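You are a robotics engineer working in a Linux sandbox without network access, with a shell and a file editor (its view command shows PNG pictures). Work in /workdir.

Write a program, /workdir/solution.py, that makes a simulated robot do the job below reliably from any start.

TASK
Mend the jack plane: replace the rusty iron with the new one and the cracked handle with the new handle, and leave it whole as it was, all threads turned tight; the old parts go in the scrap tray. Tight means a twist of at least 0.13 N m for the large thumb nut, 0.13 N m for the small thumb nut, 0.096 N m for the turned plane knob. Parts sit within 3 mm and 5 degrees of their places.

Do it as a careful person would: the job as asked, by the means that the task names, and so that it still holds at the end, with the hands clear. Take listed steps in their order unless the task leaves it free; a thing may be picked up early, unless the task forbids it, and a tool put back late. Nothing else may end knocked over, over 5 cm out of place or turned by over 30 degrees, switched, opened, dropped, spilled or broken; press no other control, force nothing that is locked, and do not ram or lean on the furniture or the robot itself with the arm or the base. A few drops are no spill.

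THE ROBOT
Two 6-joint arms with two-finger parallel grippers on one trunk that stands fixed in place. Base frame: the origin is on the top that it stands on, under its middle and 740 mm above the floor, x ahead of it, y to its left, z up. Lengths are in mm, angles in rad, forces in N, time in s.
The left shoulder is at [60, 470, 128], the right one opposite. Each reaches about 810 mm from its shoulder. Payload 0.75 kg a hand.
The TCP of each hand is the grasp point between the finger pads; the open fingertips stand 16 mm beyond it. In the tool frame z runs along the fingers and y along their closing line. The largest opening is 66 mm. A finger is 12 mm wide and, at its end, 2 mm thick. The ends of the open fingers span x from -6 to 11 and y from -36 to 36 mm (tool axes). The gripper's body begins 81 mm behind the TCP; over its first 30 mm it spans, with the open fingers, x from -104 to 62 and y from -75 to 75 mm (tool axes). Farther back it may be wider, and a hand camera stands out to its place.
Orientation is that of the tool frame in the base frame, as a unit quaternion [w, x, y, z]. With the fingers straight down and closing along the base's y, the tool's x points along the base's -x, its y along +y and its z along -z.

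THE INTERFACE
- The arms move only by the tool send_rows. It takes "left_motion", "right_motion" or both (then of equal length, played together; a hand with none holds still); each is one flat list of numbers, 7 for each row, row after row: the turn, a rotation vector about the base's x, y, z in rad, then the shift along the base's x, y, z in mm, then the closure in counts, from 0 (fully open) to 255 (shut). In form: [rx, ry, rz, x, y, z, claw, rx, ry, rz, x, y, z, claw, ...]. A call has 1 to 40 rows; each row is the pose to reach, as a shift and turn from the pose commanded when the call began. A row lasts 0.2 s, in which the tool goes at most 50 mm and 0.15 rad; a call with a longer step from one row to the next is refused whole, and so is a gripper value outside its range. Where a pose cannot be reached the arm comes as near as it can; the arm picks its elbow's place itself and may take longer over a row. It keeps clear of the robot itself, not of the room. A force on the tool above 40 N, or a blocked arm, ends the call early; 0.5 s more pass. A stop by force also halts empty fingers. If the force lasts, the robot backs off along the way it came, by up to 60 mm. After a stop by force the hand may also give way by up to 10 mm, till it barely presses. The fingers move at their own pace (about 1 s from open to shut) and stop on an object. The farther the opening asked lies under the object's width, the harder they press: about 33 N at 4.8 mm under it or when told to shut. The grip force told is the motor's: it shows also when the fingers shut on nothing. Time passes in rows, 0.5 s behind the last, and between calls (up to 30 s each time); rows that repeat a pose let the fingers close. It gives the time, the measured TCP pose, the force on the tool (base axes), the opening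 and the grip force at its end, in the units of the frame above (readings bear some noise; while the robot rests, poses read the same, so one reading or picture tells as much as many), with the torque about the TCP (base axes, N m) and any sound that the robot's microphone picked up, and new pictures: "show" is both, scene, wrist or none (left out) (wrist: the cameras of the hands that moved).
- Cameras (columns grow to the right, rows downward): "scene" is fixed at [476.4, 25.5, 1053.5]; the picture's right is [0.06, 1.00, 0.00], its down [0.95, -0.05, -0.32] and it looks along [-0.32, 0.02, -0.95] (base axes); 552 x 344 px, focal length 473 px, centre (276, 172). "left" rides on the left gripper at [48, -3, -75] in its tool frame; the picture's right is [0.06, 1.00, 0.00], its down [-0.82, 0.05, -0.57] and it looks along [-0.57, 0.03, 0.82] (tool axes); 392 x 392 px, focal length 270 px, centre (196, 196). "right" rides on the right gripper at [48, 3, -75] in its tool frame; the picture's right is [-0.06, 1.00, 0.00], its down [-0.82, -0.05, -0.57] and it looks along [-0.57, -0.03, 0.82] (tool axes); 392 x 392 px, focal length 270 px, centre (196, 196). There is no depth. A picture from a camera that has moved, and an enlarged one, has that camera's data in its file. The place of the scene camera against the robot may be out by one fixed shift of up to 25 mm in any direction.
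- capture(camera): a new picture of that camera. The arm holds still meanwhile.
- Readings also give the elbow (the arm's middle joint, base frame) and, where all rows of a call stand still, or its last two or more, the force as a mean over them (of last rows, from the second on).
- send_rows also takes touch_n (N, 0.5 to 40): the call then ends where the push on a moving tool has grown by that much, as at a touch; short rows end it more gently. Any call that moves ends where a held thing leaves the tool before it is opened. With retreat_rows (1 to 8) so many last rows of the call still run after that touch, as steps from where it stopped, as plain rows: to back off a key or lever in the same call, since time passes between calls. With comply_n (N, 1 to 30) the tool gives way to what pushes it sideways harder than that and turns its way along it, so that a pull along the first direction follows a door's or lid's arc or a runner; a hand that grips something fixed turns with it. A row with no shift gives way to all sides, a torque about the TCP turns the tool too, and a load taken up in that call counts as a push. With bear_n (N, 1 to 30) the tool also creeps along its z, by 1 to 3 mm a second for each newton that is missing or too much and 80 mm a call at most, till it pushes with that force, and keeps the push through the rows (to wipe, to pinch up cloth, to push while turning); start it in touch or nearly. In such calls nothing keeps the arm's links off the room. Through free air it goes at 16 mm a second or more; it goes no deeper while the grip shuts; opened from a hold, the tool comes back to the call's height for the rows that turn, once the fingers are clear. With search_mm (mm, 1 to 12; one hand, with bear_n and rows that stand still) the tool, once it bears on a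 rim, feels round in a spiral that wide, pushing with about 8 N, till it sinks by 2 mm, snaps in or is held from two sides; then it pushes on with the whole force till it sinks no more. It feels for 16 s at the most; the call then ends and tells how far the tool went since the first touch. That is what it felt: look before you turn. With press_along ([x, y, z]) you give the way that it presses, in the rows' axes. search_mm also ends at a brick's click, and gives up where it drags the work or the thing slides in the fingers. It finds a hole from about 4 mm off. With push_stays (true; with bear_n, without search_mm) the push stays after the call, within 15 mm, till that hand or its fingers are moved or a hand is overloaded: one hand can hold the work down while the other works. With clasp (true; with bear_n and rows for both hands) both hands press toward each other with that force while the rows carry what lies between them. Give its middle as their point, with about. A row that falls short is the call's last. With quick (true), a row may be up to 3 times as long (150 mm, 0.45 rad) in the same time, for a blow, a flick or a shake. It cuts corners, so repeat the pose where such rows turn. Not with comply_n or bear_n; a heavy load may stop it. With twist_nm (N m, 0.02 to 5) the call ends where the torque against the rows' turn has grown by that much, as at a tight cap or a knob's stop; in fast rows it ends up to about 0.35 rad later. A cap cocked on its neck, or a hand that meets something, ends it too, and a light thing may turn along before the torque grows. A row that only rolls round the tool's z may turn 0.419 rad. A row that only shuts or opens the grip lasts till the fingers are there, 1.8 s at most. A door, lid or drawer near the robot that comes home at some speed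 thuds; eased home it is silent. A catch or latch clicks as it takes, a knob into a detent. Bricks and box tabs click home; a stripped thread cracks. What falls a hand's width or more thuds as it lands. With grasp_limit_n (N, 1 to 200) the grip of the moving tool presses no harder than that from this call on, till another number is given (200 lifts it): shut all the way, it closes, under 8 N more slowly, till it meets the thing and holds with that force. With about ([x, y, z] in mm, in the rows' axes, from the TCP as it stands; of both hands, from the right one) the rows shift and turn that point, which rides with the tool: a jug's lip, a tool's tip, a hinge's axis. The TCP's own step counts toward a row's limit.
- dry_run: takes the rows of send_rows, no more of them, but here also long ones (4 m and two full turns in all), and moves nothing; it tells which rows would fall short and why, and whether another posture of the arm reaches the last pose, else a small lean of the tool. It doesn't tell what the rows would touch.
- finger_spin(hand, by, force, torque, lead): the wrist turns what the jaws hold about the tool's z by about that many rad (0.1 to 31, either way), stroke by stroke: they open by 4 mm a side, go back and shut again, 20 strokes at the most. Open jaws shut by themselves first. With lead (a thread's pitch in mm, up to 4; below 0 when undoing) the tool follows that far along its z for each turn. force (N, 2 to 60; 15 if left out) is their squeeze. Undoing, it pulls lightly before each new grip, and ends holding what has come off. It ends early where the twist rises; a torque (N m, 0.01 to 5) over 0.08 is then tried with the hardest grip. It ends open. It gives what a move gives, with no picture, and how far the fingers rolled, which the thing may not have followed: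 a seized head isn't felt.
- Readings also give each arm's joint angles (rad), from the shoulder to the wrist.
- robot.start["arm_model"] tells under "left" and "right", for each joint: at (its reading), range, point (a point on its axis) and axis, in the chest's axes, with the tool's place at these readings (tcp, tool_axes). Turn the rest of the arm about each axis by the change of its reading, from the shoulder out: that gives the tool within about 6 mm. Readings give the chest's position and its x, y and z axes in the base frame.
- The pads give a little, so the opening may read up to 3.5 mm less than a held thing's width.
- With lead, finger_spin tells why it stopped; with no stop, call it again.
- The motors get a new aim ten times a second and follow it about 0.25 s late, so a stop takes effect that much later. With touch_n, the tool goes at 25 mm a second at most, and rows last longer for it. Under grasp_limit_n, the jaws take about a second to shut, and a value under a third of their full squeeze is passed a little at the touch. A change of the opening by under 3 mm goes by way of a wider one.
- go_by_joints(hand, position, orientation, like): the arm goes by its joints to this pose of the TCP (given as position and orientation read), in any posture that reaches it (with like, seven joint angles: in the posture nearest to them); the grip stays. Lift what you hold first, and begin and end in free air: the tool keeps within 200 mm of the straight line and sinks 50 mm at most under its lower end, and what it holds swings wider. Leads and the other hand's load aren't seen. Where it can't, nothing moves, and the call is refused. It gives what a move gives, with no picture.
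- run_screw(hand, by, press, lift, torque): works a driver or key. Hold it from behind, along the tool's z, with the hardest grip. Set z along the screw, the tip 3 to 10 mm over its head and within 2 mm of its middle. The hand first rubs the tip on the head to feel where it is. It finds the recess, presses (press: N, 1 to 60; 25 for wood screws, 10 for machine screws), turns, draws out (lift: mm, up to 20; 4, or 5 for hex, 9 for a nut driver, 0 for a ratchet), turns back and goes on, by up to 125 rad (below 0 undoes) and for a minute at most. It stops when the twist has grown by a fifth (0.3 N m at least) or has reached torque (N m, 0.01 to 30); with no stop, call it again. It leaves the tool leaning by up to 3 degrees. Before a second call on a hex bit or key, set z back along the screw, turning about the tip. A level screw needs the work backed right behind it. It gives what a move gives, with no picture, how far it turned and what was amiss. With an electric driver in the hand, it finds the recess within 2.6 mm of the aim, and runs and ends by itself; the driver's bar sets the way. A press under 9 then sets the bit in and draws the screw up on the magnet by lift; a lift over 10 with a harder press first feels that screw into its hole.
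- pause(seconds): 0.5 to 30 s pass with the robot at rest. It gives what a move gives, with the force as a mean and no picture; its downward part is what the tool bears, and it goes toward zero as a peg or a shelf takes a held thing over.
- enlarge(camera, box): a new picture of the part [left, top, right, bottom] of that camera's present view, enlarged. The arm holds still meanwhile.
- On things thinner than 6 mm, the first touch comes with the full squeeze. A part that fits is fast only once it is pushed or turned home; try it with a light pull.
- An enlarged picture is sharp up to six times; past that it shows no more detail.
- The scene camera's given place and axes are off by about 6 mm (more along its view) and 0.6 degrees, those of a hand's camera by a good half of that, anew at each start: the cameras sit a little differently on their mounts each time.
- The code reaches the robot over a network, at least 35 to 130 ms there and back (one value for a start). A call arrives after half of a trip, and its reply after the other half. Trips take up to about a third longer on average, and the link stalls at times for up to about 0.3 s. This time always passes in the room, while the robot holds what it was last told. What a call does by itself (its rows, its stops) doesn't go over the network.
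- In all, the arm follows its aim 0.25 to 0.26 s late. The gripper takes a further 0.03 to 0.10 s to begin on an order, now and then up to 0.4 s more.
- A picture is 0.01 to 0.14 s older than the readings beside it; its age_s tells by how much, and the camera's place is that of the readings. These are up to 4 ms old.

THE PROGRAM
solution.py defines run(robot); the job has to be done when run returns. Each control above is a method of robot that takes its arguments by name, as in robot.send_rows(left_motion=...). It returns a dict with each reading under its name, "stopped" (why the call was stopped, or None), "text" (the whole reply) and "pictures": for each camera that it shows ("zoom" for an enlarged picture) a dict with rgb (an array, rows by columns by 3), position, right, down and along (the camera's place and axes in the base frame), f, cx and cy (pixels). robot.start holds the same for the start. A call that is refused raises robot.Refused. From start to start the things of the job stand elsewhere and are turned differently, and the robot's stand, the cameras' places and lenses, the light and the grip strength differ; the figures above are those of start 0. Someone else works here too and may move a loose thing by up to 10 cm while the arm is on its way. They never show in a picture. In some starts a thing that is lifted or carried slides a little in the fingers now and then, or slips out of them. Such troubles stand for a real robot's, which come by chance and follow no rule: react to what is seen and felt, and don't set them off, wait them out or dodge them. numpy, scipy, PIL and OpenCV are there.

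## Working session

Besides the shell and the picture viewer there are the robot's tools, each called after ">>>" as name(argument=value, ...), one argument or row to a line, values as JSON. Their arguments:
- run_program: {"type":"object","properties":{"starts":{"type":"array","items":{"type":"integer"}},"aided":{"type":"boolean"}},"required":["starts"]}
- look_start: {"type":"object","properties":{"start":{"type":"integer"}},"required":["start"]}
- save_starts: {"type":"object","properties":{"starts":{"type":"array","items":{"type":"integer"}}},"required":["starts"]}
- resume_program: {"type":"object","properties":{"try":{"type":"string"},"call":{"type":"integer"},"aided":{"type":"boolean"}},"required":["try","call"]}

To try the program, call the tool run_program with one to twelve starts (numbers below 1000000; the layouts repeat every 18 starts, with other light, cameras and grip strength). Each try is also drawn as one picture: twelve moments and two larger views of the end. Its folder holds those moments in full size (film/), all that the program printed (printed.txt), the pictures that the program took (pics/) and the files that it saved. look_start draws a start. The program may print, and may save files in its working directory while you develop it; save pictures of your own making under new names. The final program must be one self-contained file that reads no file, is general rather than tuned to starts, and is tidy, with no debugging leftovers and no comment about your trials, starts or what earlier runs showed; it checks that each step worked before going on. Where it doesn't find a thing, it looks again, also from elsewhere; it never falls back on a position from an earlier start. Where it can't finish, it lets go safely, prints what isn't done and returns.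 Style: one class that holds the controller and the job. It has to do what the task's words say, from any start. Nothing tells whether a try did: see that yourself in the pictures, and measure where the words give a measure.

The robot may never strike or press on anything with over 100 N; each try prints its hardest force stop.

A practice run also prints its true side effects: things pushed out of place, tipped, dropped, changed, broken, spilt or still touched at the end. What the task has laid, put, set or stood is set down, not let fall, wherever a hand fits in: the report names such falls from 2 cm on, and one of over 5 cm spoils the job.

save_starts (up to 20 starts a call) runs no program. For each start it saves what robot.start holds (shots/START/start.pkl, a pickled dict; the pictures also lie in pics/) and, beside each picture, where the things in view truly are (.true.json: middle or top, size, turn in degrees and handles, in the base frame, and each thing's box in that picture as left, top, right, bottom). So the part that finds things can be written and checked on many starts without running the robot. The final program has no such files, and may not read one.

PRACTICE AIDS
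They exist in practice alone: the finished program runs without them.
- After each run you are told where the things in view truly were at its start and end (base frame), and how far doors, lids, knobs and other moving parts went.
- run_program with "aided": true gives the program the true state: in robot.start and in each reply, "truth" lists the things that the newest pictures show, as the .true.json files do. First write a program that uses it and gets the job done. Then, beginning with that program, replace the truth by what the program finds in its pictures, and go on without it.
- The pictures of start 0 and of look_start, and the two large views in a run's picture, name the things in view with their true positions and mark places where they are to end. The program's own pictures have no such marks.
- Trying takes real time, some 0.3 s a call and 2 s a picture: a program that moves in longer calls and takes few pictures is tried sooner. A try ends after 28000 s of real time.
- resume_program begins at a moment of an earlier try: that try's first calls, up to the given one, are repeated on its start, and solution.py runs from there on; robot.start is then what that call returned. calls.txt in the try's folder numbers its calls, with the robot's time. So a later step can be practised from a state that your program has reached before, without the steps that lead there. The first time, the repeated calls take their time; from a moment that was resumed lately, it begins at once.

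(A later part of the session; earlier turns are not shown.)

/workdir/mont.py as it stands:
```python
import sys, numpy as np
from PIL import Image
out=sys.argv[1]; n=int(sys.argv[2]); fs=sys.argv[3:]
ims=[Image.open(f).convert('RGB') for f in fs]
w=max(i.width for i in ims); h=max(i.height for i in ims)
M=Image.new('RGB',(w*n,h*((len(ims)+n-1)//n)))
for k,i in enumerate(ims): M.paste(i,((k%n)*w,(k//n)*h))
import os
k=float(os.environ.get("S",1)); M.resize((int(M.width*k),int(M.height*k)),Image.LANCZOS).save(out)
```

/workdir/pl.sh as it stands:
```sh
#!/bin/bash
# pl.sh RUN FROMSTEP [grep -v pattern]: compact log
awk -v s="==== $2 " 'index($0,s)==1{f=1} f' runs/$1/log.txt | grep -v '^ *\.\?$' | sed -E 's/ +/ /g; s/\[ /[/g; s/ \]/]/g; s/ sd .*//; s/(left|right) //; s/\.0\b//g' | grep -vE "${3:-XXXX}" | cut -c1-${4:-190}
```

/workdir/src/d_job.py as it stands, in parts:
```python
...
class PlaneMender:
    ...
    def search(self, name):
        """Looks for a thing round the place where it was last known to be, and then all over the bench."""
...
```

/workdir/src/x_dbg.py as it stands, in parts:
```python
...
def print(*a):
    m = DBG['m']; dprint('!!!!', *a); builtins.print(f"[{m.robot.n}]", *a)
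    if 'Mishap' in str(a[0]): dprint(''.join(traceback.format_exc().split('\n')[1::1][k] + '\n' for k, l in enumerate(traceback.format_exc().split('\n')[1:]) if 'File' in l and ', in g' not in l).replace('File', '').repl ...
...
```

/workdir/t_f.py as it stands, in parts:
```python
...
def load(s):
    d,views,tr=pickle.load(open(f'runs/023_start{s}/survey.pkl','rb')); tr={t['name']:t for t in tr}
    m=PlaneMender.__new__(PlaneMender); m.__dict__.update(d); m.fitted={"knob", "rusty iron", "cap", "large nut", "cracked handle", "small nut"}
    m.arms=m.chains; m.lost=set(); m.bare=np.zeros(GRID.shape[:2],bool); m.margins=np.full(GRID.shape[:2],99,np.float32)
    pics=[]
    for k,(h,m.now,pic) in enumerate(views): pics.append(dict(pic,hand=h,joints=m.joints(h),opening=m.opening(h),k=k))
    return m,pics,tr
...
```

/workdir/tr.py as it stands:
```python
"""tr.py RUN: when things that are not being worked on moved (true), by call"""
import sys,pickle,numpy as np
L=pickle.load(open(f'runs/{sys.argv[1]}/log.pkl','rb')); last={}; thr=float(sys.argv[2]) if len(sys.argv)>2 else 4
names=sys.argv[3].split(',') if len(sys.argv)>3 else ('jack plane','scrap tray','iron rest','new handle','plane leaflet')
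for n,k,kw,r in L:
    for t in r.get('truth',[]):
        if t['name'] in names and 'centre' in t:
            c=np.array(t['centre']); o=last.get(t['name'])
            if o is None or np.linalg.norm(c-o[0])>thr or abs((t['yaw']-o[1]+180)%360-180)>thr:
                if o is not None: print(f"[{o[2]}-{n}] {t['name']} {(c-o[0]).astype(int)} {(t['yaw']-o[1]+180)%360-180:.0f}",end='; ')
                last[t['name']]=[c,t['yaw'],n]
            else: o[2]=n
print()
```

```bash
cd /workdir && ./pl.sh 027_start98 12 'fit o|settle|travel' 170 | head -75
```

```text
==== 12 screw_on small nut call 492 t 1081.6 real 20:18:31
[492-492 t1082] plan small nut tool tilt 0 -> [118.1 124.6 99.9] y-78.8 t0.1
[494-495 t1089] look small nut small thu [193, 156, 7] 153 0
[496-497 t1098] look small nut small thu [193, 156, 7] 153 0
[497-498 t1100] glide at [199. 155. 53.] miss [0.4 0.2 -0.] [-0.3 1.2 -1.9] F [0.3, -1.5, -0.1] w 35.2
[498-499 t1100] look small nut small thu [193, 156, 7] 153 0
[499-500 t1103] glide at [199. 155. 18.] miss [0.4 0. -0.2] [0.1 1.3 -1.3] F [-0.4, -0.9, 1.1] w 35.2
[500-501 t1104] look small nut small thu [193, 156, 7] 153 0
[503-504 t1108] close small nut w 21 G 14.1
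[505-506 t1110] roll True j5 1.121 lag -0.002 Tz 0.02 F [-0.6, 0.9, -0.6] turns 6.46
[506-507 t1112] close small nut w 20.9 G 31.2
[507-507 t1112] take small nut [0.07 0. 20.19]
[507-508 t1114] glide at [200. 154. 36.] miss [-0.2 -0.3 -0.] [1.2 -0.1 0.9] F [0.1, -0.5, -0.8] w 20.9
[508-509 t1116] glide at [200. 154. 48.] miss [-0.1 0. 0.] [0.2 0.3 1.1] F [0.1, -1, -0.5] w 20.9
[509-510 t1118] glide at [200. 154. 60.] miss [-0.1 -0.2 0.] [-0.2 0.7 1.6] F [2.1, -2.1, 0] w 20.9
[511-511 t1119] wrist_for small nut -2.9 2.9
[513-514 t1134] look plane jack plan [133, 29, 54] 101 0 | small thu [114, 124, 138] -91 0 grip [-0. 0. 0.] [0. 0. 19.9] h 30.3
[514-515 t1137] roll True j5 0.000 lag -0.000 Tz 0.02 F [-0.2, -0.8, 0] turns 6.46
[515-516 t1138] look plane jack plan [133, 29, 54] 101 0 | small thu [113, 125, 138] 75 0 grip [-0. 0.1 0.] [0. 0. 19.9] h 30.3
[516-517 t1141] roll True j5 2.897 lag 0.003 Tz -0.03 F [-0.6, -1.2, -0.2] turns 6.46
[517-518 t1142] look plane jack plan [133, 29, 54] 101 0 | small thu [114, 123, 138] -119 0 grip [0. 0.1 0.] [-0. 0.1 20.] h 30.2
[518-519 t1144] glide at [118. 124. 133.] miss [0.3 0. -0.] [0.2 0.8 -1.2] F [0.1, -0.8, -0.2] w 20.9
[519-520 t1144] look plane jack plan [133, 29, 54] 101 0 | small thu [113, 123, 122] -119 0 grip [0. 0.2 0.] [-0.1 0.1 20.1] h 13.9
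[518-528 t1156] thread small nut h 6.5 off [-0. 0.3] F [-0.2, 4.1, 6.3]
[528-529 t1161] roll True j5 -2.896 lag -0.004 Tz 0.02 F [-0.7, 0.4, 10.6] turns 6.46
[530-531 t1164] glide at [116. 122. 134.] miss [-0.4 -0. -0.] [0.4 -0.4 0.5] F [0.7, -1.8, -3.1] w 20.9
[530-531 t1164] tug True F [0.7, -1.8, -3.1]
[531-532 t1166] glide at [116. 123. 139.] miss [-0.1 -0.1 0.] [0.8 -1.1 0.7] F [-0.7, 0.3, -1] w 20.9
[532-533 t1170] roll True j5 2.896 lag 0.004 Tz 0.02 F [0.9, 0.5, -1.1] turns 6.46
[533-534 t1172] glide at [118. 124. 133.] miss [0.3 0.1 0.2] [-0.5 0.8 -0.8] F [0.5, -1, -1] w 20.9
[534-535 t1172] look plane jack plan [133, 29, 54] 101 0 | small thu [114, 123, 122] -119 0 grip [0.1 0.2 0.] [-0.1 0.1 20.] h 13.9
[533-537 t1176] thread small nut h 6.6 off [-1. 0.6] F [-0.9, 2.6, 6.8]
[537-538 t1181] roll True j5 -2.897 lag -0.003 Tz 0.04 F [-1.2, 0, 13.5] turns 6.46
[539-540 t1184] glide at [117. 122. 134.] miss [-0.3 0.1 -0.] [-0.3 0.6 1.2] F [-0.4, 0, -3.3] w 20.9
[539-540 t1184] tug True F [-0.4, 0, -3.3]
[540-541 t1185] glide at [117. 122. 138.] miss [-0.1 -0.1 -0.] [0. -0. 1.2] F [-0.1, -1.5, -0.8] w 20.9
[541-542 t1190] roll True j5 2.899 lag 0.001 Tz -0.06 F [0.3, 0, -1.9] turns 6.46
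[542-543 t1191] glide at [118. 124. 133.] miss [0.1 -0.1 0.1] [0.3 1. 0.7] F [0.2, -2, 0.2] w 20.9
[543-544 t1192] look plane jack plan [133, 29, 54] 101 0 | small thu [113, 123, 121] -119 0 grip [0. 0.2 0.] [-0.1 0.1 20.1] h 12.5
[542-553 t1206] thread small nut h 6.7 off [-0.1 -0.5] F [-0.8, 2.6, 9.7]
[553-554 t1211] roll True j5 -2.899 lag -0.001 Tz 0 F [-1.7, -1, 11.6] turns 6.46
[555-556 t1213] glide at [118. 123. 134.] miss [0.5 0.1 0.] [-0. 0.7 -1.2] F [-0.3, -1.1, -3.4] w 20.9
[555-556 t1213] tug True F [-0.3, -1.1, -3.4]
[556-557 t1215] glide at [118. 122. 141.] miss [0.3 0.1 -0.] [-0.2 0.4 -0.7] F [0.6, 1.5, -1.7] w 20.9
[557-558 t1219] roll True j5 2.901 lag -0.001 Tz -0.01 F [0.6, -1, -0.3] turns 6.46
[558-559 t1221] glide at [118. 124. 133.] miss [0.1 0. 0.] [-0. 0.2 -1.] F [-0.3, 2.2, -1.3] w 20.9
[559-560 t1222] look plane jack plan [133, 29, 54] 101 0 | small thu [113, 123, 122] -118 0 grip [0. 0.3 0.] [-0.2 0.1 20.1] h 14
[558-563 t1227] thread small nut h 6.7 off [0.1 0.5] F [-0.9, 3.2, 10.8]
[563-564 t1232] roll True j5 -2.894 lag -0.006 Tz -0.01 F [-2.7, 5.6, 8.5] turns 6.46
[565-566 t1235] glide at [117. 123. 134.] miss [0.2 -0. -0.] [0.1 1.1 -0.3] F [0.1, -0.1, -3.2] w 20.9
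[565-566 t1235] tug True F [0.1, -0.1, -3.2]
[566-567 t1236] glide at [116. 122. 140.] miss [0.2 0. 0.] [0.1 -0.2 -0.4] F [1, 2.3, -2.4] w 20.9
[567-568 t1241] roll True j5 2.899 lag 0.001 Tz -0.04 F [0.1, -1.9, 0] turns 6.46
[568-569 t1242] glide at [118. 124. 133.] miss [-0.1 0.1 -0.] [0.4 0.6 -0.4] F [1.3, -1.4, -0.9] w 20.9
[569-570 t1243] look plane jack plan [133, 29, 54] 101 0 | small thu [113, 123, 122] -118 1 grip [0. 0.4 0.] [-0.2 0.1 20.1] h 13.4
[568-574 t1250] thread small nut h 6.6 off [-0.9 0.2] F [-0.2, 5.6, 9]
[574-575 t1255] roll True j5 -2.887 lag -0.013 Tz 0.03 F [-0.6, 1.5, 9.4] turns 6.46
[576-577 t1258] glide at [116. 121. 133.] miss [0.3 0. 0.] [0.2 1.5 0.] F [-0.1, -0.8, -2.2] w 20.9
[576-577 t1258] tug True F [-0.1, -0.8, -2.2]
[577-578 t1259] glide at [116. 120. 139.] miss [-0.1 -0. -0.] [-0.1 0.3 0.8] F [0, -0.5, -0.6] w 20.9
[578-579 t1263] roll True j5 2.899 lag 0.001 Tz 0 F [0.2, -1.8, -0.1] turns 6.46
[579-580 t1265] glide at [117. 123. 133.] miss [0.3 0.1 0.1] [0. 1. -1.4] F [0.7, -2.8, -0.1] w 20.9
[580-581 t1266] look plane jack plan [133, 29, 54] 101 0 | small thu [113, 123, 123] -118 0 grip [0.1 0.4 0.] [-0.2 0.2 20.1] h 14.2
[579-584 t1271] thread small nut h 6.3 off [0.5 1.] F [-1.6, 6, 9.7]
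[584-585 t1276] roll True j5 -2.896 lag -0.004 Tz 0.02 F [-1.3, 3.3, 9.7] turns 6.46
[586-587 t1279] glide at [116. 123. 134.] miss [0. -0.1 -0.] [0.4 0.7 -0.2] F [-0.5, -0.4, -3.7] w 20.9
[586-587 t1279] tug True F [-0.5, -0.4, -3.7]
[587-588 t1280] glide at [116. 122. 140.] miss [-0. -0. 0.] [-0. 0.1 0.8] F [0.6, -1.1, -0.3] w 20.9
[588-589 t1284] roll True j5 2.897 lag 0.003 Tz 0 F [-1, 0.9, -1.2] turns 6.46
!!!! Mishap: the thread does not take the small nut.
 "", line 1697, in attempt
 "", line 1653, in screw_on
 "", line 1584, in start_nut
---- recover small nut set()
[589-590 t1287] glide at [115. 122. 156.] miss [0. 0.1 -0.1] [-0. -0.8 -0.3] F [0.3, 1.7, -1.7] w 20.9
```

```bash
cd /workdir && for r in runs/027_start*; do grep -E '\] thread (large|small)|\] tug ' $r/log.txt | grep -A1 thread | grep -v '^--' | sed -E 's/^\[[^]]*\] //; s/ +/ /g; s/thread //; s/ nut//' | paste - - | sed "s/^/${r#runs/027_start} /" | sed -E 's/\ttug (left|right)//; s/(left|right) //; s/(True|False).*/\1/; s/True/MISS/; s/False/ok/'; done; echo; grep -h -E 'glide' runs/027_start*/log.txt | grep -E 'w (2[0-3]|4[0-7]|3[6-9])\.' | sed -E 's/.*F \[[^,]*, [^,]*, ([^]]*)\] w ([0-9]+).*/\2 \1/' | awk '$2<-5{print}' | sort -n | uniq -c | awk '{printf "%s:%s ",$2,$3}' | cut -c1-1500
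```

```text
20:-10.3 20:-10.8 20:-11.4 20:-11.6 20:-12.7 20:-12.9 20:-13.0 20:-13.1 20:-13.2 20:-13.3 20:-13.5 20:-13.6 20:-13.7 20:-13.8 20:-13.9 20:-14.0 20:-14.1 20:-14.2 20:-14.3 20:-14.6 20:-14.9 46:-5.4 46:-5.7 46:-5.9 
```

```bash
cd /workdir && cat > th.py <<'EOF'
import sys,re,glob
for r in sorted(glob.glob(f'runs/{sys.argv[1]}_start*')):
    cur=None
    for l in open(r+'/log.txt'):
        l=re.sub(r' +',' ',l.strip())
        m=re.search(r'\] thread \w+ (large|small) nut (h .*)',l)
        if m: cur=f"{r[14:]} {m[1]} {m[2]}"; F=''
        if cur and '] roll' in l and not F: F=re.search(r'F \[.*?\]',l)[0]
        if cur and '] tug' in l: print(cur,F,'MISS' if 'True' in l else 'ok'); cur=None
EOF
python3 th.py 027
```

```text
101 large h 6.0 off [0.4 0.1] F [-0.8, 3.4, 9.8] F [-0.6, 3.3, 9.3] ok
101 small h 7.1 off [-0.1 -0.6] F [-1.0, 3.6, 9.9] F [-1.8, 1.6, 10.2] MISS
101 small h 4.8 off [0.4 0.7] F [-2.8, 6.4, 7.7] F [-2.4, 2.9, 6.9] ok
102 large h 6.1 off [-0.1 0. ] F [0.5, -3.0, 5.9] F [-0.2, -0.1, 7.7] ok
102 small h 4.8 off [ 0.5 -0.8] F [-0.1, 3.6, 4.4] F [0.4, 4.0, 4.8] ok
103 large h 5.5 off [0.5 0.3] F [0.0, 0.3, 10.7] F [-1.5, 3.9, 8.9] ok
103 small h 4.0 off [0.3 0.2] F [-2.1, 4.0, 5.5] F [-2.3, 2.9, 6.9] ok
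104 large h 6.3 off [0.7 0. ] F [-0.4, 3.5, 3.7] F [0.1, 3.3, 7.2] ok
104 small h 5.3 off [1.3 0.7] F [-0.6, 2.6, 5.7] F [-0.6, 4.2, 5.5] ok
105 large h 5.6 off [-0. 0.] F [-1.1, 4.2, 9.9] F [-0.6, 2.6, 7.1] ok
105 small h 6.3 off [-0.6 -0.2] F [-2.4, 5.0, 7.5] F [-1.6, 3.2, 1.2] ok
106 large h 5.8 off [-0.3 0.4] F [0.7, 0.0, 7.6] F [0.2, -0.7, 7.4] ok
107 large h 5.6 off [ 0.6 -0.2] F [-1.6, -3.7, 5.0] F [-0.5, -0.2, 5.3] ok
107 small h 4.5 off [0.1 0.4] F [-0.1, 3.1, 4.4] F [1.5, 1.9, 2.8] MISS
107 small h 5.5 off [0.4 0.1] F [-1.6, 5.7, 5.6] F [0.6, 1.8, 4.4] ok
93 large h 6.5 off [ 0.7 -0. ] F [-1.4, 6.1, 8.2] F [-1.5, 6.3, 7.5] ok
93 small h 7.7 off [-0.5 -0.1] F [-0.3, 4.2, 10.4] F [-1.4, 3.4, 5.2] ok
95 large h 6.0 off [ 0.3 -0.4] F [-0.6, 5.6, 6.7] F [-0.5, 0.9, 10.0] ok
95 small h 6.3 off [-0.3 -0.2] F [0.1, 5.0, 9.0] F [-1.6, 4.7, 7.7] ok
97 large h 6.3 off [0.3 0.1] F [-0.6, -6.9, 7.9] F [-0.4, -7.2, 8.4] ok
97 small h 6.4 off [-0. 0.1] F [-0.3, -2.2, 8.4] F [-0.5, -7.3, 5.3] ok
98 large h 5.7 off [-0.4 0.1] F [-1.3, 5.4, 4.7] F [-0.9, 2.8, 4.0] ok
98 small h 6.5 off [-0. 0.3] F [-0.2, 4.1, 6.3] F [-0.7, 0.4, 10.6] MISS
98 small h 6.6 off [-1. 0.6] F [-0.9, 2.6, 6.8] F [-1.2, 0.0, 13.5] MISS
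98 small h 6.7 off [-0.1 -0.5] F [-0.8, 2.6, 9.7] F [-1.7, -1.0, 11.6] MISS
98 small h 6.7 off [0.1 0.5] F [-0.9, 3.2, 10.8] F [-2.7, 5.6, 8.5] MISS
98 small h 6.6 off [-0.9 0.2] F [-0.2, 5.6, 9.0] F [-0.6, 1.5, 9.4] MISS
98 small h 6.3 off [0.5 1. ] F [-1.6, 6.0, 9.7] F [-1.3, 3.3, 9.7] MISS
98 small h 7.4 off [-0.9 0.8] F [0.3, 2.2, 10.0] F [-2.5, 4.2, 11.5] MISS
98 small h 7.1 off [-0.8 0.1] F [-0.4, 4.2, 10.0] F [-1.2, 2.5, 9.2] MISS
98 small h 5.1 off [ 0.3 -0.6] F [0.1, 4.7, 5.6] F [0.1, 2.6, 4.2] ok
99 large h 6.1 off [-0.6 -0.2] F [-0.8, 3.9, 7.7] F [-1.4, 3.0, 6.7] ok
99 small h 6.3 off [0.1 0.4] F [-4.1, 5.6, 9.3] F [-1.6, 2.0, 7.2] ok
```

```bash
cd /workdir && cat > t_b.py <<'EOF'
import sys,re,glob,pickle,numpy as np
np.set_printoptions(precision=1,suppress=True)
R={}
for r in sorted(glob.glob('runs/02[57]_start*')):
    log={n:rep for n,k,kw,rep in pickle.load(open(r+'/log.pkl','rb'))}
    L=[re.sub(r' +',' ',l.strip()) for l in open(r+'/log.txt') if re.match(r'\[\d+-\d+ t\d+\] (glide|thread)',l)]
    for a,l in zip(L,L[1:]):
        m=re.match(r'\[(\d+)-\d+ t\d+\] thread (\w+) (large nut|small nut|new iron|cap|new handle)',l)
        if not m: continue
        miss=np.array(re.findall(r'miss \[.*?\] \[(.*?)\]',a)[0].split(),float)
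        T={t['name']:t for t in log[int(m[1])+2]['truth'] if 'centre' in t}
        n={'large nut':'large thumb nut','small nut':'small thumb nut','cap':'lever cap'}.get(m[3],m[3])
        if n not in T or 'jack plane' not in T: continue
        P=T['jack plane']; y=np.radians(P['yaw']); Rm=np.array([[np.cos(y),np.sin(y)],[-np.sin(y),np.cos(y)]])
        d=Rm@(np.array(T[n]['centre'][:2])-P['centre'][:2]+miss[:2])
        R.setdefault((m[3],m[2]),{}).setdefault(r[5:],[]).append(d)
for k,v in R.items():
    a=np.array([np.mean(x,0) for x in v.values()]); print(k,len(a),'mean',a.mean(0),'sd',a.std(0))
    if 'small' in k[0]: print({r:np.mean(x,0).round(1).tolist() for r,x in v.items()})
EOF
python3 t_b.py; grep -h "small thumb nut middle" -o /dev/null; ./pl.sh 027_start103 12 'fit o|settle|travel|glide' 170 | head -24;  grep -A12 'Mishap' runs/027_start101/log.txt | cut -c1-200 | head -24; grep -B6 'Mishap' runs/027_start101/log.txt | cut -c1-400
```

```text
('new iron', 'left') 11 mean [-16.5   0.5] sd [1.5 0.4]
('cap', 'left') 8 mean [-22.3   0.2] sd [0.8 0.2]
('large nut', 'left') 8 mean [-16.1  -0. ] sd [1.1 0.4]
('new handle', 'left') 10 mean [97.6  0.3] sd [0.7 0.6]
('small nut', 'left') 10 mean [97.2 -0.5] sd [0.4 0.8]
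{'027_start101': [97.5, -0.2], '027_start102': [97.1, -0.7], '027_start103': [97.8, -1.0], '027_start104': [97.4, 0.2], '027_start105': [96.5, -0.5], '027_start107': [97.3, -0.5], '027_start93': [97.2, -0.6], '027_start95': [97.4, -1.3], '027_start98': [97.0, 1.4], '027_start99': [96.8, -1.7]}
('cap', 'right') 4 mean [-21.9   0.2] sd [0.8 0.2]
('large nut', 'right') 4 mean [-16.   0.] sd [0.9 0.4]
('new iron', 'right') 1 mean [-14.6   0.7] sd [0. 0.]
('new handle', 'right') 1 mean [97.7  0.5] sd [0. 0.]
('small nut', 'right') 1 mean [96.3  1.2] sd [0. 0.]
{'027_start97': [96.3, 1.2]}
==== 12 screw_on small nut call 556 t 1225.8 real 20:20:35
[556-556 t1226] plan small nut tool tilt 0 -> [139.1 191.1 100.1] y104.3 t0.1
!!!! Mishap: the small nut is not where it was.
 "", line 1697, in attempt
 "", line 1653, in screw_on
 "", line 1566, in start_nut
 "", line 1468, in fetch
 "", line 1405, in pick
 "", line 1338, in approach
 "", line 1016, in look
---- recover small nut {'small nut'}
[563-563 t1246] candidates small nut TRUE small thu [179, 239, 7] -154 0
[565-565 t1251] candidates small nut [185. 242.9 -1.6] y0 t1 ; [186.9 234. 16.5] y0.1 t3.4 ; [184. 244. 13.4] y-0.1 t177 TRUE small thu [179, 239, 7] -154 0
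[565-572 t1266] study small nut True [184.1 241.6 -0.] y0.6 t0 fitted False TRUE small thu [179, 239, 7] -154 0
[572-572 t1266] plan small nut tool tilt 0 -> [139.1 191. 100.1] y104.4 t0.1
[574-575 t1274] look small nut small thu [179, 239, 7] -154 0
[577-578 t1286] look small nut small thu [179, 239, 7] -154 0
[580-581 t1290] look small nut small thu [179, 239, 7] -154 0
[582-583 t1293] look small nut small thu [179, 239, 7] -154 0
[584-585 t1296] close small nut w 20.9 G 33.2
[585-585 t1296] take small nut [-0.46 -0. 18.73]
[589-589 t1303] wrist_for small nut -2.9 2.9
[590-591 t1310] look plane jack plan [161, 94, 54] 106 0 | small thu [133, 189, 140] 126 1 grip [-0.1 -0.1 -0.] [-0.4 0.1 19.3] h 32.2
[591-592 t1313] roll True j5 -0.002 lag 0.002 Tz 0 F [0.3, -0.3, 0] turns 6.46
!!!! Mishap: the left arm fell short of its way.
   "", line 1697, in attempt
   "", line 1623, in fit
   "", line 1464, in fetch
   "", line 1449, in lay_out
   "", line 1444, in move
   "", line 1432, in put
   "", line 785, in play
   "", line 770, in send

---- recover new iron set()
[216-217 t585] anchor left [186.47 336.92  26.86] F [0.1, -1.1, -3.0]
[217-218 t587] glide left at [186. 337.  43.] miss [ 0.1  0.  -0.2] [-0.4  0.6 -1.2] F [1.9, -0.5, -1.4] w 46.9
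   fit o062 inspect  share 0.88 step [-1.1 15.9  0.1] [-0.6 -0.5 -0.3]
[211-213 t579] travel left at [186. 338.  68.] miss [ 0.4  0.1 -0.1] [-0.2  1.  -1.5] F [1.1, -0.8, -1.4] w 46.9
   fit o063 inspect  share 0.93 step [-0.2  0.7 -1.7] [ 0.8  0.  -0.1]
[214-215 t582] glide left at [186. 339.  29.] miss [ 0.4  0.2 -0.2] [-0.4  1.2 -0.3] F [-0.4, -0.4, -1.6] w 46.9
[215-215 t582] settle left at [186. 339.  29.] miss [ 0.4  0.2 -0.2] [-0.4  1.2 -0.3] F [-0.4, -0.4, -1.6] w 46.9
  [216] send_rows {} STOP left hand out of reach, approached as far as the arm can: row 4 (row 4: the arm would meet the robot's body; short by 4.0 mm and 0.0 rad)
!!!! Mishap: the left arm fell short of its way.
```

```bash
cd /workdir && ./pl.sh 027_start101 6 'XXX' 170 | head -44;  ./pl.sh 027_start103 12 'XXX' 170 | head -8; ./pl.sh 027_start103 9 'XXX' 170 | grep -B14 '==== 10'
```

```text
==== 6 fit new iron call 193 t 524.3 real 20:06:29
[193-193 t524] plan new iron None
[193-193 t524] plan new iron tool tilt 0 -> [187.1 332.8 14.] y-80.4 t0
[194-195 t535] travel at [310. -430. 316.] miss [-0. 0.4 0.] [0.7 -0.4 -0.2] F [1.5, -0.1, -0.5] w 60.6
[194-196 t541] travel at [193. 347. 94.] miss [0.1 0.2 0.1] [-0. 0.9 -0.2] F [-0.6, -1.7, 0.8] w 60.6
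 fit o058 confirm new iron share 0.86 step [-0. 0.2 0.] [-2. -0.3 0.4]
[196-197 t541] look new iron new iron [183, 350, 14] 108 0
[197-198 t543] glide at [193. 346. 59.] miss [-0. 0.2 0.1] [-0.7 -0.1 -0.9] F [1, -0.8, 0.3] w 60.6
[198-198 t543] settle at [193. 346. 59.] miss [-0. 0.2 0.1] [-0.7 -0.1 -0.9] F [1, -0.8, 0.3] w 60.6
 fit o059 confirm new iron share 0.84 step [-0. 0. -0.1] [-0.5 0.4 -0.1]
[198-199 t544] look new iron new iron [183, 350, 14] 108 0
[199-200 t546] glide at [193. 346. 24.] miss [0.1 0.2 0.1] [-0.5 0.9 -0.2] F [-1, -0.1, 1.5] w 60.6
 fit o060 confirm new iron share 0.93 step [-0.1 0.1 0.1] [-0.1 0.1 0.4]
[200-201 t547] look new iron new iron [183, 350, 14] 108 0
[201-206 t554] settle at [193. 346. 24.] miss [-0.2 -0.1 -0.3] [-0.2 -0.3 0.] F [0.2, 0.7, -1.2] w 60.6
[206-207 t556] close new iron w 46.5 G 33.3
[207-207 t556] take new iron [3.35 -0.42 10.17]
[207-208 t558] glide at [193. 346. 40.] miss [-0.2 -0.1 0.1] [-0.3 -1.3 0.1] F [0.5, 1.1, -3] w 46.5
[208-209 t561] glide at [193. 346. 52.] miss [-0.1 0.2 0.5] [-0.2 -0.4 0.1] F [0.6, -0.8, -5.7] w 46.5
[209-210 t563] glide at [193. 346. 64.] miss [-0.2 0.8 1.4] [-3.2 -0.9 0.3] F [5.9, 0.8, -5.9] w 46.5
 fit o061 inspect share 0.28 step [0.1 0.4 -0.1] [2.5 -0.1 0.5]
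 fit o062 inspect share 0.88 step [-1.1 15.9 0.1] [-0.6 -0.5 -0.3]
[211-213 t579] travel at [186. 338. 68.] miss [0.4 0.1 -0.1] [-0.2 1. -1.5] F [1.1, -0.8, -1.4] w 46.9
 fit o063 inspect share 0.93 step [-0.2 0.7 -1.7] [0.8 0. -0.1]
[214-215 t582] glide at [186. 339. 29.] miss [0.4 0.2 -0.2] [-0.4 1.2 -0.3] F [-0.4, -0.4, -1.6] w 46.9
[215-215 t582] settle at [186. 339. 29.] miss [0.4 0.2 -0.2] [-0.4 1.2 -0.3] F [-0.4, -0.4, -1.6] w 46.9
 [216] send_rows {} STOP hand out of reach, approached as far as the arm can: row 4 (row 4: the arm would meet the robot's body; short by 4 mm and 0 rad)
!!!! Mishap: the arm fell short of its way.
 "", line 1697, in attempt
 "", line 1623, in fit
 "", line 1464, in fetch
 "", line 1449, in lay_out
 "", line 1444, in move
 "", line 1432, in put
 "", line 785, in play
 "", line 770, in send
---- recover new iron set()
[216-217 t585] anchor [186.47 336.92 26.86] F [0.1, -1.1, -3]
[217-218 t587] glide at [186. 337. 43.] miss [0.1 0. -0.2] [-0.4 0.6 -1.2] F [1.9, -0.5, -1.4] w 46.9
[218-219 t589] glide at [186. 337. 55.] miss [0.3 0.2 -0.3] [-0.3 0.5 -1.] F [1.2, -0.7, -2.1] w 46.9
[219-220 t591] glide at [186. 337. 67.] miss [0.5 0.2 -0.] [0.3 0.6 -1.4] F [-0.6, 0, -2.8] w 46.9
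[220-220 t591] plan new iron None
[220-220 t591] plan new iron tool tilt 18 -> [280. 355. 2.] y-90 t0
[220-221 t597] travel at [280. 361. 63.] miss [0.3 0.1 -0.3] [-0.3 1.3 -0.9] F [-0.1, 0.3, -3.3] w 46.9
==== 12 screw_on small nut call 556 t 1225.8 real 20:20:35
[556-556 t1226] plan small nut tool tilt 0 -> [139.1 191.1 100.1] y104.3 t0.1
[557-558 t1236] travel at [222. 206. 68.] miss [-0.2 -0.3 -0.5] [0.4 1.4 1.3] F [0.9, 0.5, -1.1] w 35.1
 fit o169 confirm small nut share 0.00 step [-0. 0. -0.] [0. 0. -0.]
 fit o170 confirm small nut share 0.00 step [0. -0. -0.] [0. 0. -0.]
!!!! Mishap: the small nut is not where it was.
 "", line 1697, in attempt
 "", line 1653, in screw_on
[442-443 t997] glide at [138. 189. 152.] miss [-0. 0. -0.] [-1. -0.1 -0.4] F [1.4, 0.1, -0.3] w 20.4
 fit o128 inspect share 0.82 step [0. -0. -0.] [0.1 0. 0.5]
 fit o129 confirm plane share 0.97 step [-0. -0.1 0.3] [0.4 -0.8 0.3]
[443-444 t998] look plane jack plan [161, 94, 54] 106 0 | small thu [135, 187, 140] -94 0 grip [0. -0. -0.] [-0.1 -0.1 18.5] h 33.5
[444-444 t998] plan small nut None
[444-444 t998] plan small nut tool tilt 0 -> [220. 205. 0.] y45 t0
[444-445 t1005] travel at [220. 205. 64.] miss [0.2 -0. 0.1] [0.1 1.2 0.4] F [0.7, -0.8, 0.4] w 20.4
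 fit o130 inspect share 0.88 step [0.1 0. 0.] [0.1 0.1 -0.1]
[446-447 t1008] glide at [220. 205. 25.] miss [0.3 -0. 0.2] [0.9 0.4 -1.4] F [-0.9, 0.7, -1] w 20.4
[447-447 t1008] settle at [220. 205. 25.] miss [0.3 -0. 0.2] [0.9 0.4 -1.4] F [-0.9, 0.7, -1] w 20.4
[447-448 t1010] glide at [220. 205. 17.] miss [-0.2 0.2 -0.4] [-1.8 -1.2 -1.] F [-1, 1.7, -1.5] w 20.4
[449-450 t1013] glide at [221. 205. 63.] miss [-0.3 -0. -0.3] [0.9 -0. -0.8] F [0.6, -1, -0.1] w 35.5
 fit o131 confirm small nut share 0.91 step [0. 0. -0.3] [0.2 -0.2 -1.3]
[450-451 t1014] look small nut small thu [219, 206, 7] -154 0
==== 10 scrap cracked handle call 451 t 1014.1 real 20:16:35
```

```bash
cd /workdir && S=0.5 python3 mont.py /tmp/m.png 3 runs/027_start101/o0{58,60,62}.jpg; python3 - <<'EOF'
import pickle
for n,k,kw,r in pickle.load(open('/workdir/runs/027_start103/log.pkl','rb')):
    for t in r.get('truth',[]):
        if t['name']=='small thumb nut' and 450<n<565 and 'centre' in t: print(n,t['centre'],end='; ')
EOF
./pl.sh 027_start101 6 'XXX' 170 | sed -n 45,80p | grep -v 'fit o.* confirm' | grep -v glide
```

```text
451 [219.0, 206.0, 7.0]; 452 [219.0, 206.0, 7.0]; 453 [219.0, 206.0, 7.0]; 454 [219.0, 206.0, 7.0]; 455 [219.0, 206.0, 7.0]; 456 [219.0, 206.0, 7.0]; 457 [219.0, 206.0, 7.0]; 458 [219.0, 206.0, 7.0]; 459 [219.0, 206.0, 7.0]; 460 [219.0, 206.0, 7.0]; 461 [219.0, 206.0, 7.0]; 462 [219.0, 206.0, 7.0]; 463 [219.0, 206.0, 7.0]; 464 [219.0, 206.0, 7.0]; 465 [219.0, 206.0, 7.0]; 466 [219.0, 206.0, 7.0]; 467 [219.0, 206.0, 7.0]; 468 [219.0, 206.0, 7.0]; 469 [219.0, 206.0, 7.0]; 470 [219.0, 206.0, 7.0]; 471 [219.0, 206.0, 7.0]; 472 [219.0, 206.0, 7.0]; 473 [219.0, 206.0, 7.0]; 474 [219.0, 206.0, 7.0]; 475 [219.0, 206.0, 7.0]; 476 [219.0, 206.0, 7.0]; 477 [219.0, 206.0, 7.0]; 478 [219.0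, 206.0, 7.0]; 479 [219.0, 206.0, 7.0]; 480 [219.0, 206.0, 7.0]; 481 [219.0, 206.0, 7.0]; 482 [219.0, 206.0, 7.0]; 483 [219.0, 206.0, 7.0]; 484 [219.0, 206.0, 7.0]; 485 [219.0, 206.0, 7.0]; 486 [219.0, 206.0, 7.0]; 487 [219.0, 206.0, 7.0]; 488 [219.0, 206.0, 7.0]; 489 [219.0, 206.0, 7.0]; 490 [219.0, 206.0, 7.0]; 491 [219.0, 206.0, 7.0]; 492 [219.0, 206.0, 7.0]; 493 [219.0, 206.0, 7.0]; 494 [219.0, 206.0, 7.0]; 495 [219.0, 206.0, 7.0]; 496 [219.0, 206.0, 7.0]; 497 [219.0, 206.0, 7.0]; 498 [219.0, 206.0, 7.0]; 499 [219.0, 206.0, 7.0]; 500 [219.0, 206.0, 7.0]; 501 [219.0, 206.0, 7.0]; 502 [219.0, 206.0, 7.0]; 503 [219.0, 206.0, 7.0]; 504 [219.0, 206.0, 7.0]; 505 [219.0, 206.0, 7.0]; 506 [219.0, 206.0, 7.0]; 507 [219.0, 206.0, 7.0]; 508 [219.0, 206.0, 7.0]; 509 [219.0, 206.0, 7.0]; 510 [219.0, 206.0, 7.0]; 511 [219.0, 206.0, 7.0]; 512 [219.0, 206.0, 7.0]; 513 [219.0, 206.0, 7.0]; 514 [219.0, 206.0, 7.0]; 515 [219.0, 206.0, 7.0]; 516 [219.0, 206.0, 7.0]; 517 [219.0, 206.0, 7.0]; 518 [219.0, 206.0, 7.0]; 519 [219.0, 206.0, 7.0]; 520 [219.0, 206.0, 7.0]; 521 [219.0, 206.0, 7.0]; 522 [219.0, 206.0, 7.0]; 523 [219.0, 206.0, 7.0]; 524 [219.0, 206.0, 7.0]; 525 [219.0, 206.0, 7.0]; 526 [219.0, 206.0, 7.0]; 527 [219.0, 206.0, 7.0]; 528 [219.0, 206.0, 7.0]; 529 [219.0, 206.0, 7.0]; 530 [219.0, 206.0, 7.0]; 531 [219.0, 206.0, 7.0]; 532 [219.0, 206.0, 7.0]; 533 [219.0, 206.0, 7.0]; 534 [219.0, 206.0, 7.0]; 535 [219.0, 206.0, 7.0]; 536 [219.0, 206.0, 7.0]; 537 [219.0, 206.0, 7.0]; 538 [219.0, 206.0, 7.0]; 539 [219.0, 206.0, 7.0]; 540 [219.0, 206.0, 7.0]; 541 [219.0, 206.0, 7.0]; 542 [219.0, 206.0, 7.0]; 543 [219.0, 206.0, 7.0]; 544 [219.0, 206.0, 7.0]; 545 [219.0, 206.0, 7.0]; 546 [219.0, 206.0, 7.0]; 547 [219.0, 206.0, 7.0]; 548 [219.0, 206.0, 7.0]; 549 [219.0, 206.0, 7.0]; 550 [219.0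, 206.0, 7.0]; 551 [219.0, 206.0, 7.0]; 552 [219.0, 206.0, 7.0]; 553 [219.0, 206.0, 7.0]; 554 [219.0, 206.0, 7.0]; 555 [219.0, 206.0, 7.0]; 556 [219.0, 206.0, 7.0]; 557 [219.0, 206.0, 7.0]; 558 [179.0, 239.0, 7.0]; 559 [179.0, 239.0, 7.0]; 560 [179.0, 239.0, 7.0]; 561 [179.0, 239.0, 7.0]; 562 [179.0, 239.0, 7.0]; 563 [179.0, 239.0, 7.0]; 564 [179.0, 239.0, 7.0];  fit o064 inspect share 0.88 step [0.1 0.2 -0.1] [0.2 0. 0.]
[223-223 t600] settle at [280. 362. 24.] miss [0.1 0.3 -0.2] [-1.1 0.5 -1.5] F [-0.4, -0.2, -1.8] w 46.9
[226-227 t607] look new iron new iron [274, 354, 2] -89 0
[228-230 t618] travel at [122. 140. 296.] miss [0.2 0.1 0.2] [-1. -0.2 -1.1] F [0.2, 2.1, -2.5] w 66.1
[231-231 t619] candidates plane [158.2 81. -1.1] y77 t0.4 TRUE jack plan [150, 81, 54] 77 0
[232-233 t624] travel at [132. 126. 216.] miss [0.2 -0. -0.] [-1.5 1.3 -2.2] F [0.4, -0.8, 0.1] w 66.1
[234-235 t629] travel at [114. 82. 186.] miss [-0. 0.1 0.1] [0.4 -1.3 0.1] F [-0.7, -0.1, -0.1] w 66.1
[236-237 t635] travel at [138. 50. 166.] miss [-0.1 -0.1 -0.2] [-0.8 -1.1 0.2] F [-0.8, 2.1, -2.1] w 66.1
[231-238 t636] study plane True [157.4 81.4 -0.] y77 t0 fitted False TRUE jack plan [150, 81, 54] 77 0
[239-240 t640] travel at [247. 293. 296.] miss [0.2 0.3 -0.1] [0.3 0.2 -1.] F [-0.9, -0.3, -0.7] w 66.1
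[241-241 t641] candidates new iron [282.1 354.6 3.1] y-89.7 t0.7 ; [280.8 352.3 13.6] y-90.2 t6 ; [282.2 354.5 1.5] y89.9 t4.2 TRUE new iron [274, 354, 2] -89 0
[242-243 t645] travel at [257. 311. 216.] miss [0.2 0.2 -0.2] [0.3 1. -0.8] F [0.8, -0.5, 1.2] w 66.1
[244-245 t650] travel at [303. 318. 186.] miss [0.1 0.1 0.1] [0. -1.3 -0.6] F [1.7, -0.4, 0.7] w 66.1
[246-247 t658] travel at [245. 355. 166.] miss [0.3 0.4 0.2] [0.1 0.4 -1.5] F [-1.3, 0.3, -0.4] w 66.1
[241-248 t659] study new iron True [282.4 354.7 2.] y-89.6 t0 fitted False TRUE new iron [274, 354, 2] -89 0
[248-248 t659] plan new iron None
[248-248 t659] plan new iron tool tilt 0 -> [187.1 332.8 14.] y-80.4 t0
[249-250 t669] travel at [283. 311. 87.] miss [0.1 0.2 0.2] [-1. 1.6 -1.6] F [0.6, 0, 1.1] w 60
[250-251 t669] look new iron new iron [274, 354, 2] -89 0
[252-252 t672] settle at [282. 310. 52.] miss [0.3 0.4 0.3] [-0.1 0.1 -2.] F [-0.5, 0.1, -0.7] w 60
```

View /tmp/m.png

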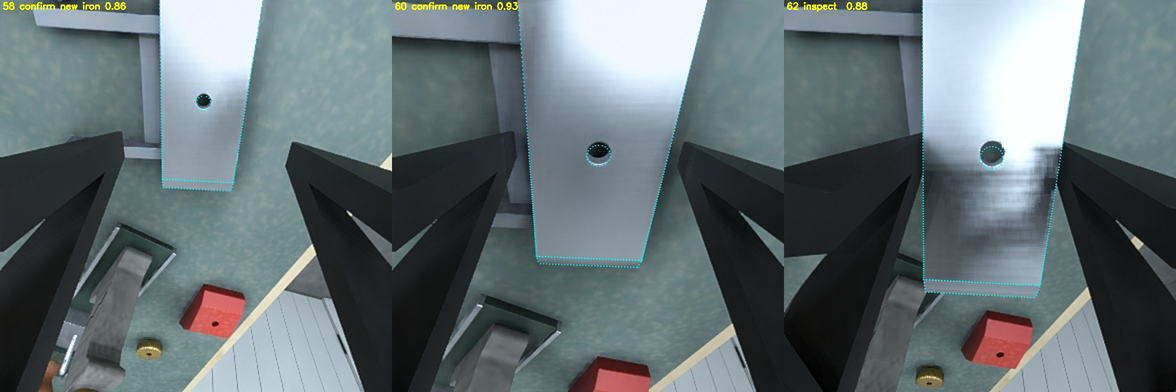

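```bash
cd /workdir && python3 tr.py 027_start98 | grep -i tray | head -5; python3 tr.py 027_start107 | grep -i tray | head; ./pl.sh 027_start98 5 'fit o.*confirm' 170 | awk '/==== 6/{exit} 1' | tail -16;  ./pl.sh 027_start107 5 'fit o.*confirm' 170 | awk '/==== 6/{exit} 1' | tail -16
```

```text
[175-176] scrap tray [5 0 0] 0; [301-302] jack plane [-1  8  0] 0; [391-392] jack plane [-1  4  1] -1; [448-449] new handle [-1  0 17] 0; [449-450] new handle [ 0 -1 11] 0; [450-451] new handle [ 0  0 12] 0; [452-453] new handle [-160  169   90] 66; [454-455] new handle [ -1   1 -16] -1; [466-467] new handle [ 0 -1 -7] 1; [467-468] new handle [ 0  1 -8] 0; [469-470] new handle [  0   0 -16] 0; [474-475] new handle [  0  -1 -25] 0; [478-479] new handle [  1   0 -24] 0; [481-482] new handle [  0   0 -13] 0; [484-485] new handle [ 0  0 -8] 0; [487-488] new handle [-1  0 -7] 0; 
[187-188] scrap tray [5 2 0] -1; [366-367] jack plane [-1 -4  0] 0; [504-505] new handle [ 0  2 16] 0; [505-506] new handle [ 0 -1 11] 0; [506-507] new handle [ 0  1 12] 0; [508-509] new handle [149 117  63] -180; [509-510] new handle [  27 -131   23] 141; [511-512] new handle [  0  -2 -10] 0; [518-519] new handle [ -1   0 -11] 1; [519-520] new handle [ 1  0 -5] 0; [521-522] new handle [ -1   0 -14] 0; [523-524] new handle [  1  -1 -24] 0; [527-528] new handle [  0   1 -26] 0; [530-531] new handle [  0   0 -14] -1; [535-536] new handle [ 0  0 -7] 1; [538-539] new handle [ 0 -1 -8] 0; [586-587] new handle [1 1 4] -1; [587-588] jack plane [0 2 4] 0; [589-590] jack plane [ 0 -1 -4] 1; [589-590] new handle [ 0  1 -4] 0; [636-637] new handle [-4 -1  0] 1; 
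[164-165 t426] settle at [135. 43. 34.] miss [0. -0. -0.1] [-0.3 -0. 0.3] F [0.2, 3.4, 0.6] w 60.5
[165-166 t427] close rusty iron w 46.7 G 31
[166-166 t427] take rusty iron [-43.45 -0.36 9.95]
[166-167 t430] glide at [136. 43. 50.] miss [0.2 -0.3 0.] [0.7 1. 1.8] F [-0.2, -1.3, -2.1] w 46.7
[167-168 t432] glide at [136. 43. 63.] miss [0.1 -0.2 -0.2] [0.7 -0.2 1.2] F [-0.4, 1.9, -2.3] w 46.7
[168-169 t434] glide at [136. 43. 76.] miss [0.2 -0.2 -0.3] [0.7 0.7 2.] F [0.2, 1.8, -3.3] w 46.7
[169-170 t437] glide at [136. 43. 89.] miss [-0. -0.3 0.1] [0.8 -0.6 2.3] F [1.3, 4.2, -0.9] w 46.7
 fit o054 inspect share 0.85 step [-0.4 0.9 0.] [-0. -0.2 -0.4]
[171-172 t443] travel at [172. -237. 67.] miss [-0.5 0.2 0.] [-0.9 -1. -3.8] F [0.8, 1.1, -1] w 46.7
 fit o055 inspect share 0.86 step [0.1 0.2 0.] [-0.2 -0.1 -0.2]
[172-173 t444] look tray rusty iro [168, -278, 56] 90 1 | scrap tra [210, -280, 14] 90 0 grip [-0.3 1.1 0.1] [-43.7 -0. 10.5] h 42.3
[173-174 t446] glide at [170. -236. 28.] miss [-0.3 0.1 -0.4] [0. -0.2 -1.4] F [-0.7, -2.1, -1.9] w 46.7
[174-174 t446] settle at [170. -236. 28.] miss [-0.3 0.1 -0.4] [0. -0.2 -1.4] F [-0.7, -2.1, -1.9] w 46.7
[174-175 t448] glide at [170. -236. 20.] miss [-0.6 0.3 0.3] [-0.5 -1. -2.9] F [-2.3, -3.5, 4.1] w 46.7
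[176-177 t452] glide at [169. -236. 68.] miss [-0. 0.1 -0.1] [-0.1 0.4 0.2] F [0.7, 0.2, -0.5] w 60.4
[177-178 t453] look rusty iron rusty iro [168, -278, 6] 91 0
[176-177 t485] settle at [176. 55. 36.] miss [0.1 -0.1 0.3] [0.2 -0.2 -0.3] F [0.7, -1.7, -0.3] w 60.8
[177-178 t487] close rusty iron w 46.5 G 32.8
[178-178 t487] take rusty iron [51.19 -0.79 10.42]
[178-179 t490] glide at [176. 55. 52.] miss [0.3 -0.3 0.1] [0.6 0.2 3.1] F [1, 4.8, -1.4] w 46.5
[179-180 t492] glide at [176. 55. 65.] miss [0.1 -0.3 0.] [0.5 0.3 3.2] F [1.9, 3, -2.8] w 46.5
[180-181 t495] glide at [176. 55. 78.] miss [0.1 -0.1 -0.2] [0.7 -0.2 2.9] F [0.4, 0.6, -2.4] w 46.5
[181-182 t497] glide at [176. 55. 91.] miss [0.1 -0.4 -0.1] [1.5 -0. 2.4] F [0.1, 1.7, -2.2] w 46.5
 fit o057 inspect share 0.99 step [0. -1.9 -0.1] [0.4 0.4 -2.4]
[183-184 t502] travel at [210. -230. 67.] miss [0.1 -0.2 0.] [-0.1 -0.3 -0.3] F [1.2, 1.9, -2.1] w 46.5
 fit o058 inspect share 0.99 step [-0.2 -0.5 0.] [-0. 0. -0.2]
[184-185 t503] look tray rusty iro [206, -282, 51] 90 0 | scrap tra [160, -280, 14] 90 0 grip [-0.2 -2.4 -0.1] [50.8 -0.3 13.1] h 39.8
[185-186 t505] glide at [210. -228. 28.] miss [-0.1 0.1 -0.] [-0. -1.1 -1.8] F [0.5, 0.1, -1.2] w 46.5
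[186-186 t505] settle at [210. -228. 28.] miss [-0.1 0.1 -0.] [-0. -1.1 -1.8] F [0.5, 0.1, -1.2] w 46.5
[186-187 t508] glide at [210. -228. 20.] miss [-0.2 0.2 0.1] [-0.6 -1.5 -4.9] F [-1.7, -1.9, 10.5] w 46.5
[188-189 t511] glide at [210. -224. 70.] miss [-0. -0.1 -0.1] [0.8 0.3 1.2] F [1, -0.6, -0.5] w 60.5
[189-190 t512] look rusty iron rusty iro [213, -274, 6] 90 0
```

```bash
cd /workdir && grep -h -o "heard[^/]*" runs/027_start*/log.txt | sort | uniq -c; for r in 93 95 97 98 99 101 102 103 104 105 107; do echo -n "$r: "; grep -E "twist_nm': (0\.[12]|np)" runs/027_start$r/log.txt | sed -E "s/.*twist_nm': (np.float64\()?([0-9.]{3,5}).*STOP (.*)/\2 \3/; s/stopped in row ([0-9]+).*grew by ([0-9.]+).*/r\1:\2/" | cut -c1-200 | tr '\n' ';'; echo; done; grep -E "twist_nm': (0\.[12]|np)" runs/027_start93/log.txt | head -1; ./pl.sh 027_start107 7 'fit o|glide|settle|travel' 150 | sed -n 1,40p | grep -A12 Mishap | grep -v '^ ""'
```

```text
93: 0.2 stopped in row 19 (left hand): the torque grew by the amount asked; the commanded pose is now the measured one;0.2 stopped in row 28 (left hand): the torque grew by the amount asked; the commanded pose is now the measured one;0.16 stopped in row 3 (right hand): the torque grew by the amount asked; the commanded pose is now the measured one;
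95: 0.2 stopped in row 39 (left hand): the torque grew by the amount asked; the commanded pose is now the measured one;0.2 stopped in row 16 (left hand): the torque grew by the amount asked; the commanded pose is now the measured one;0.16 stopped in row 4 (right hand): the torque grew by the amount asked; the commanded pose is now the measured one;
97: 0.2 stopped in row 22 (right hand): the torque grew by the amount asked; the commanded pose is now the measured one;0.2 stopped in row 17 (right hand): the torque grew by the amount asked; the commanded pose is now the measured one;0.16 stopped in row 4 (left hand): the torque grew by the amount asked; the commanded pose is now the measured one;
98: 0.2 stopped in row 21 (left hand): the torque grew by the amount asked; the commanded pose is now the measured one;0.2 stopped in row 20 (left hand): the torque grew by the amount asked; the commanded pose is now the measured one;0.16 stopped in row 4 (right hand): the torque grew by the amount asked; the commanded pose is now the measured one;
99: 0.2 stopped in row 30 (left hand): the torque grew by the amount asked; the commanded pose is now the measured one;0.2 stopped in row 4 (left hand): the torque grew by the amount asked; the commanded pose is now the measured one;0.16 stopped in row 4 (right hand): the torque grew by the amount asked; the commanded pose is now the measured one;
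101: 0.2 stopped in row 26 (left hand): the torque grew by the amount asked; the commanded pose is now the measured one;0.2 stopped in row 25 (left hand): the torque grew by the amount asked; the commanded pose is now the measured one;0.16 stopped in row 4 (right hand): the torque grew by the amount asked; the commanded pose is now the measured one;
102: 0.2 stopped in row 16 (right hand): the torque grew by the amount asked; the commanded pose is now the measured one;0.2 stopped in row 16 (left hand): the torque grew by the amount asked; the commanded pose is now the measured one;0.16 stopped in row 4 (right hand): the torque grew by the amount asked; the commanded pose is now the measured one;
103: 0.2 stopped in row 21 (left hand): the torque grew by the amount asked; the commanded pose is now the measured one;0.2 stopped in row 15 (left hand): the torque grew by the amount asked; the commanded pose is now the measured one;0.16 stopped in row 4 (right hand): the torque grew by the amount asked; the commanded pose is now the measured one;
104: 0.2 stopped in row 18 (left hand): the torque grew by the amount asked; the commanded pose is now the measured one;0.2 stopped in row 28 (left hand): the torque grew by the amount asked; the commanded pose is now the measured one;0.16 stopped in row 4 (right hand): the torque grew by the amount asked; the commanded pose is now the measured one;
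105: 0.2 stopped in row 15 (left hand): the torque grew by the amount asked; the commanded pose is now the measured one;0.2 stopped in row 14 (left hand): the torque grew by the amount asked; the commanded pose is now the measured one;0.16 stopped in row 3 (right hand): the torque grew by the amount asked; the commanded pose is now the measured one;
107: 0.2 stopped in row 18 (right hand): the torque grew by the amount asked; the commanded pose is now the measured one;0.2 stopped in row 16 (left hand): the torque grew by the amount asked; the commanded pose is now the measured one;0.16 stopped in row 4 (right hand): the torque grew by the amount asked; the commanded pose is now the measured one;
  [356] send_rows {'twist_nm': np.float64(0.2)} STOP stopped in row 19 (left hand): the torque grew by the amount asked; the commanded pose is now the measured one
!!!! Mishap: the arm stopped in row 19 (right hand): the held thing left the tool; the commanded pose is now the measured one.
---- recover large nut set()
[293-294 t726] anchor [272.77 -66.96 75.81] F [0, -1.1, 1]
[297-297 t734] candidates large nut [271.1 -39.2 1.] y-0.3 t1.2 ; [268.5 -46.3 17.9] y-0.1 t2.3 ; [272. -36.8 12.8] y0.3 t176.7 TRUE large thu [267, -
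[297-304 t750] study large nut True [271.1 -39.2 -0.4] y2.3 t7.1 fitted False TRUE large thu [267, -43, 7] -114 0
[304-304 t750] plan large nut tool tilt 7 -> [165.1 7.3 43.1] y77.2 t0.1
[306-307 t757] look large nut large thu [267, -43, 7] -114 0
```

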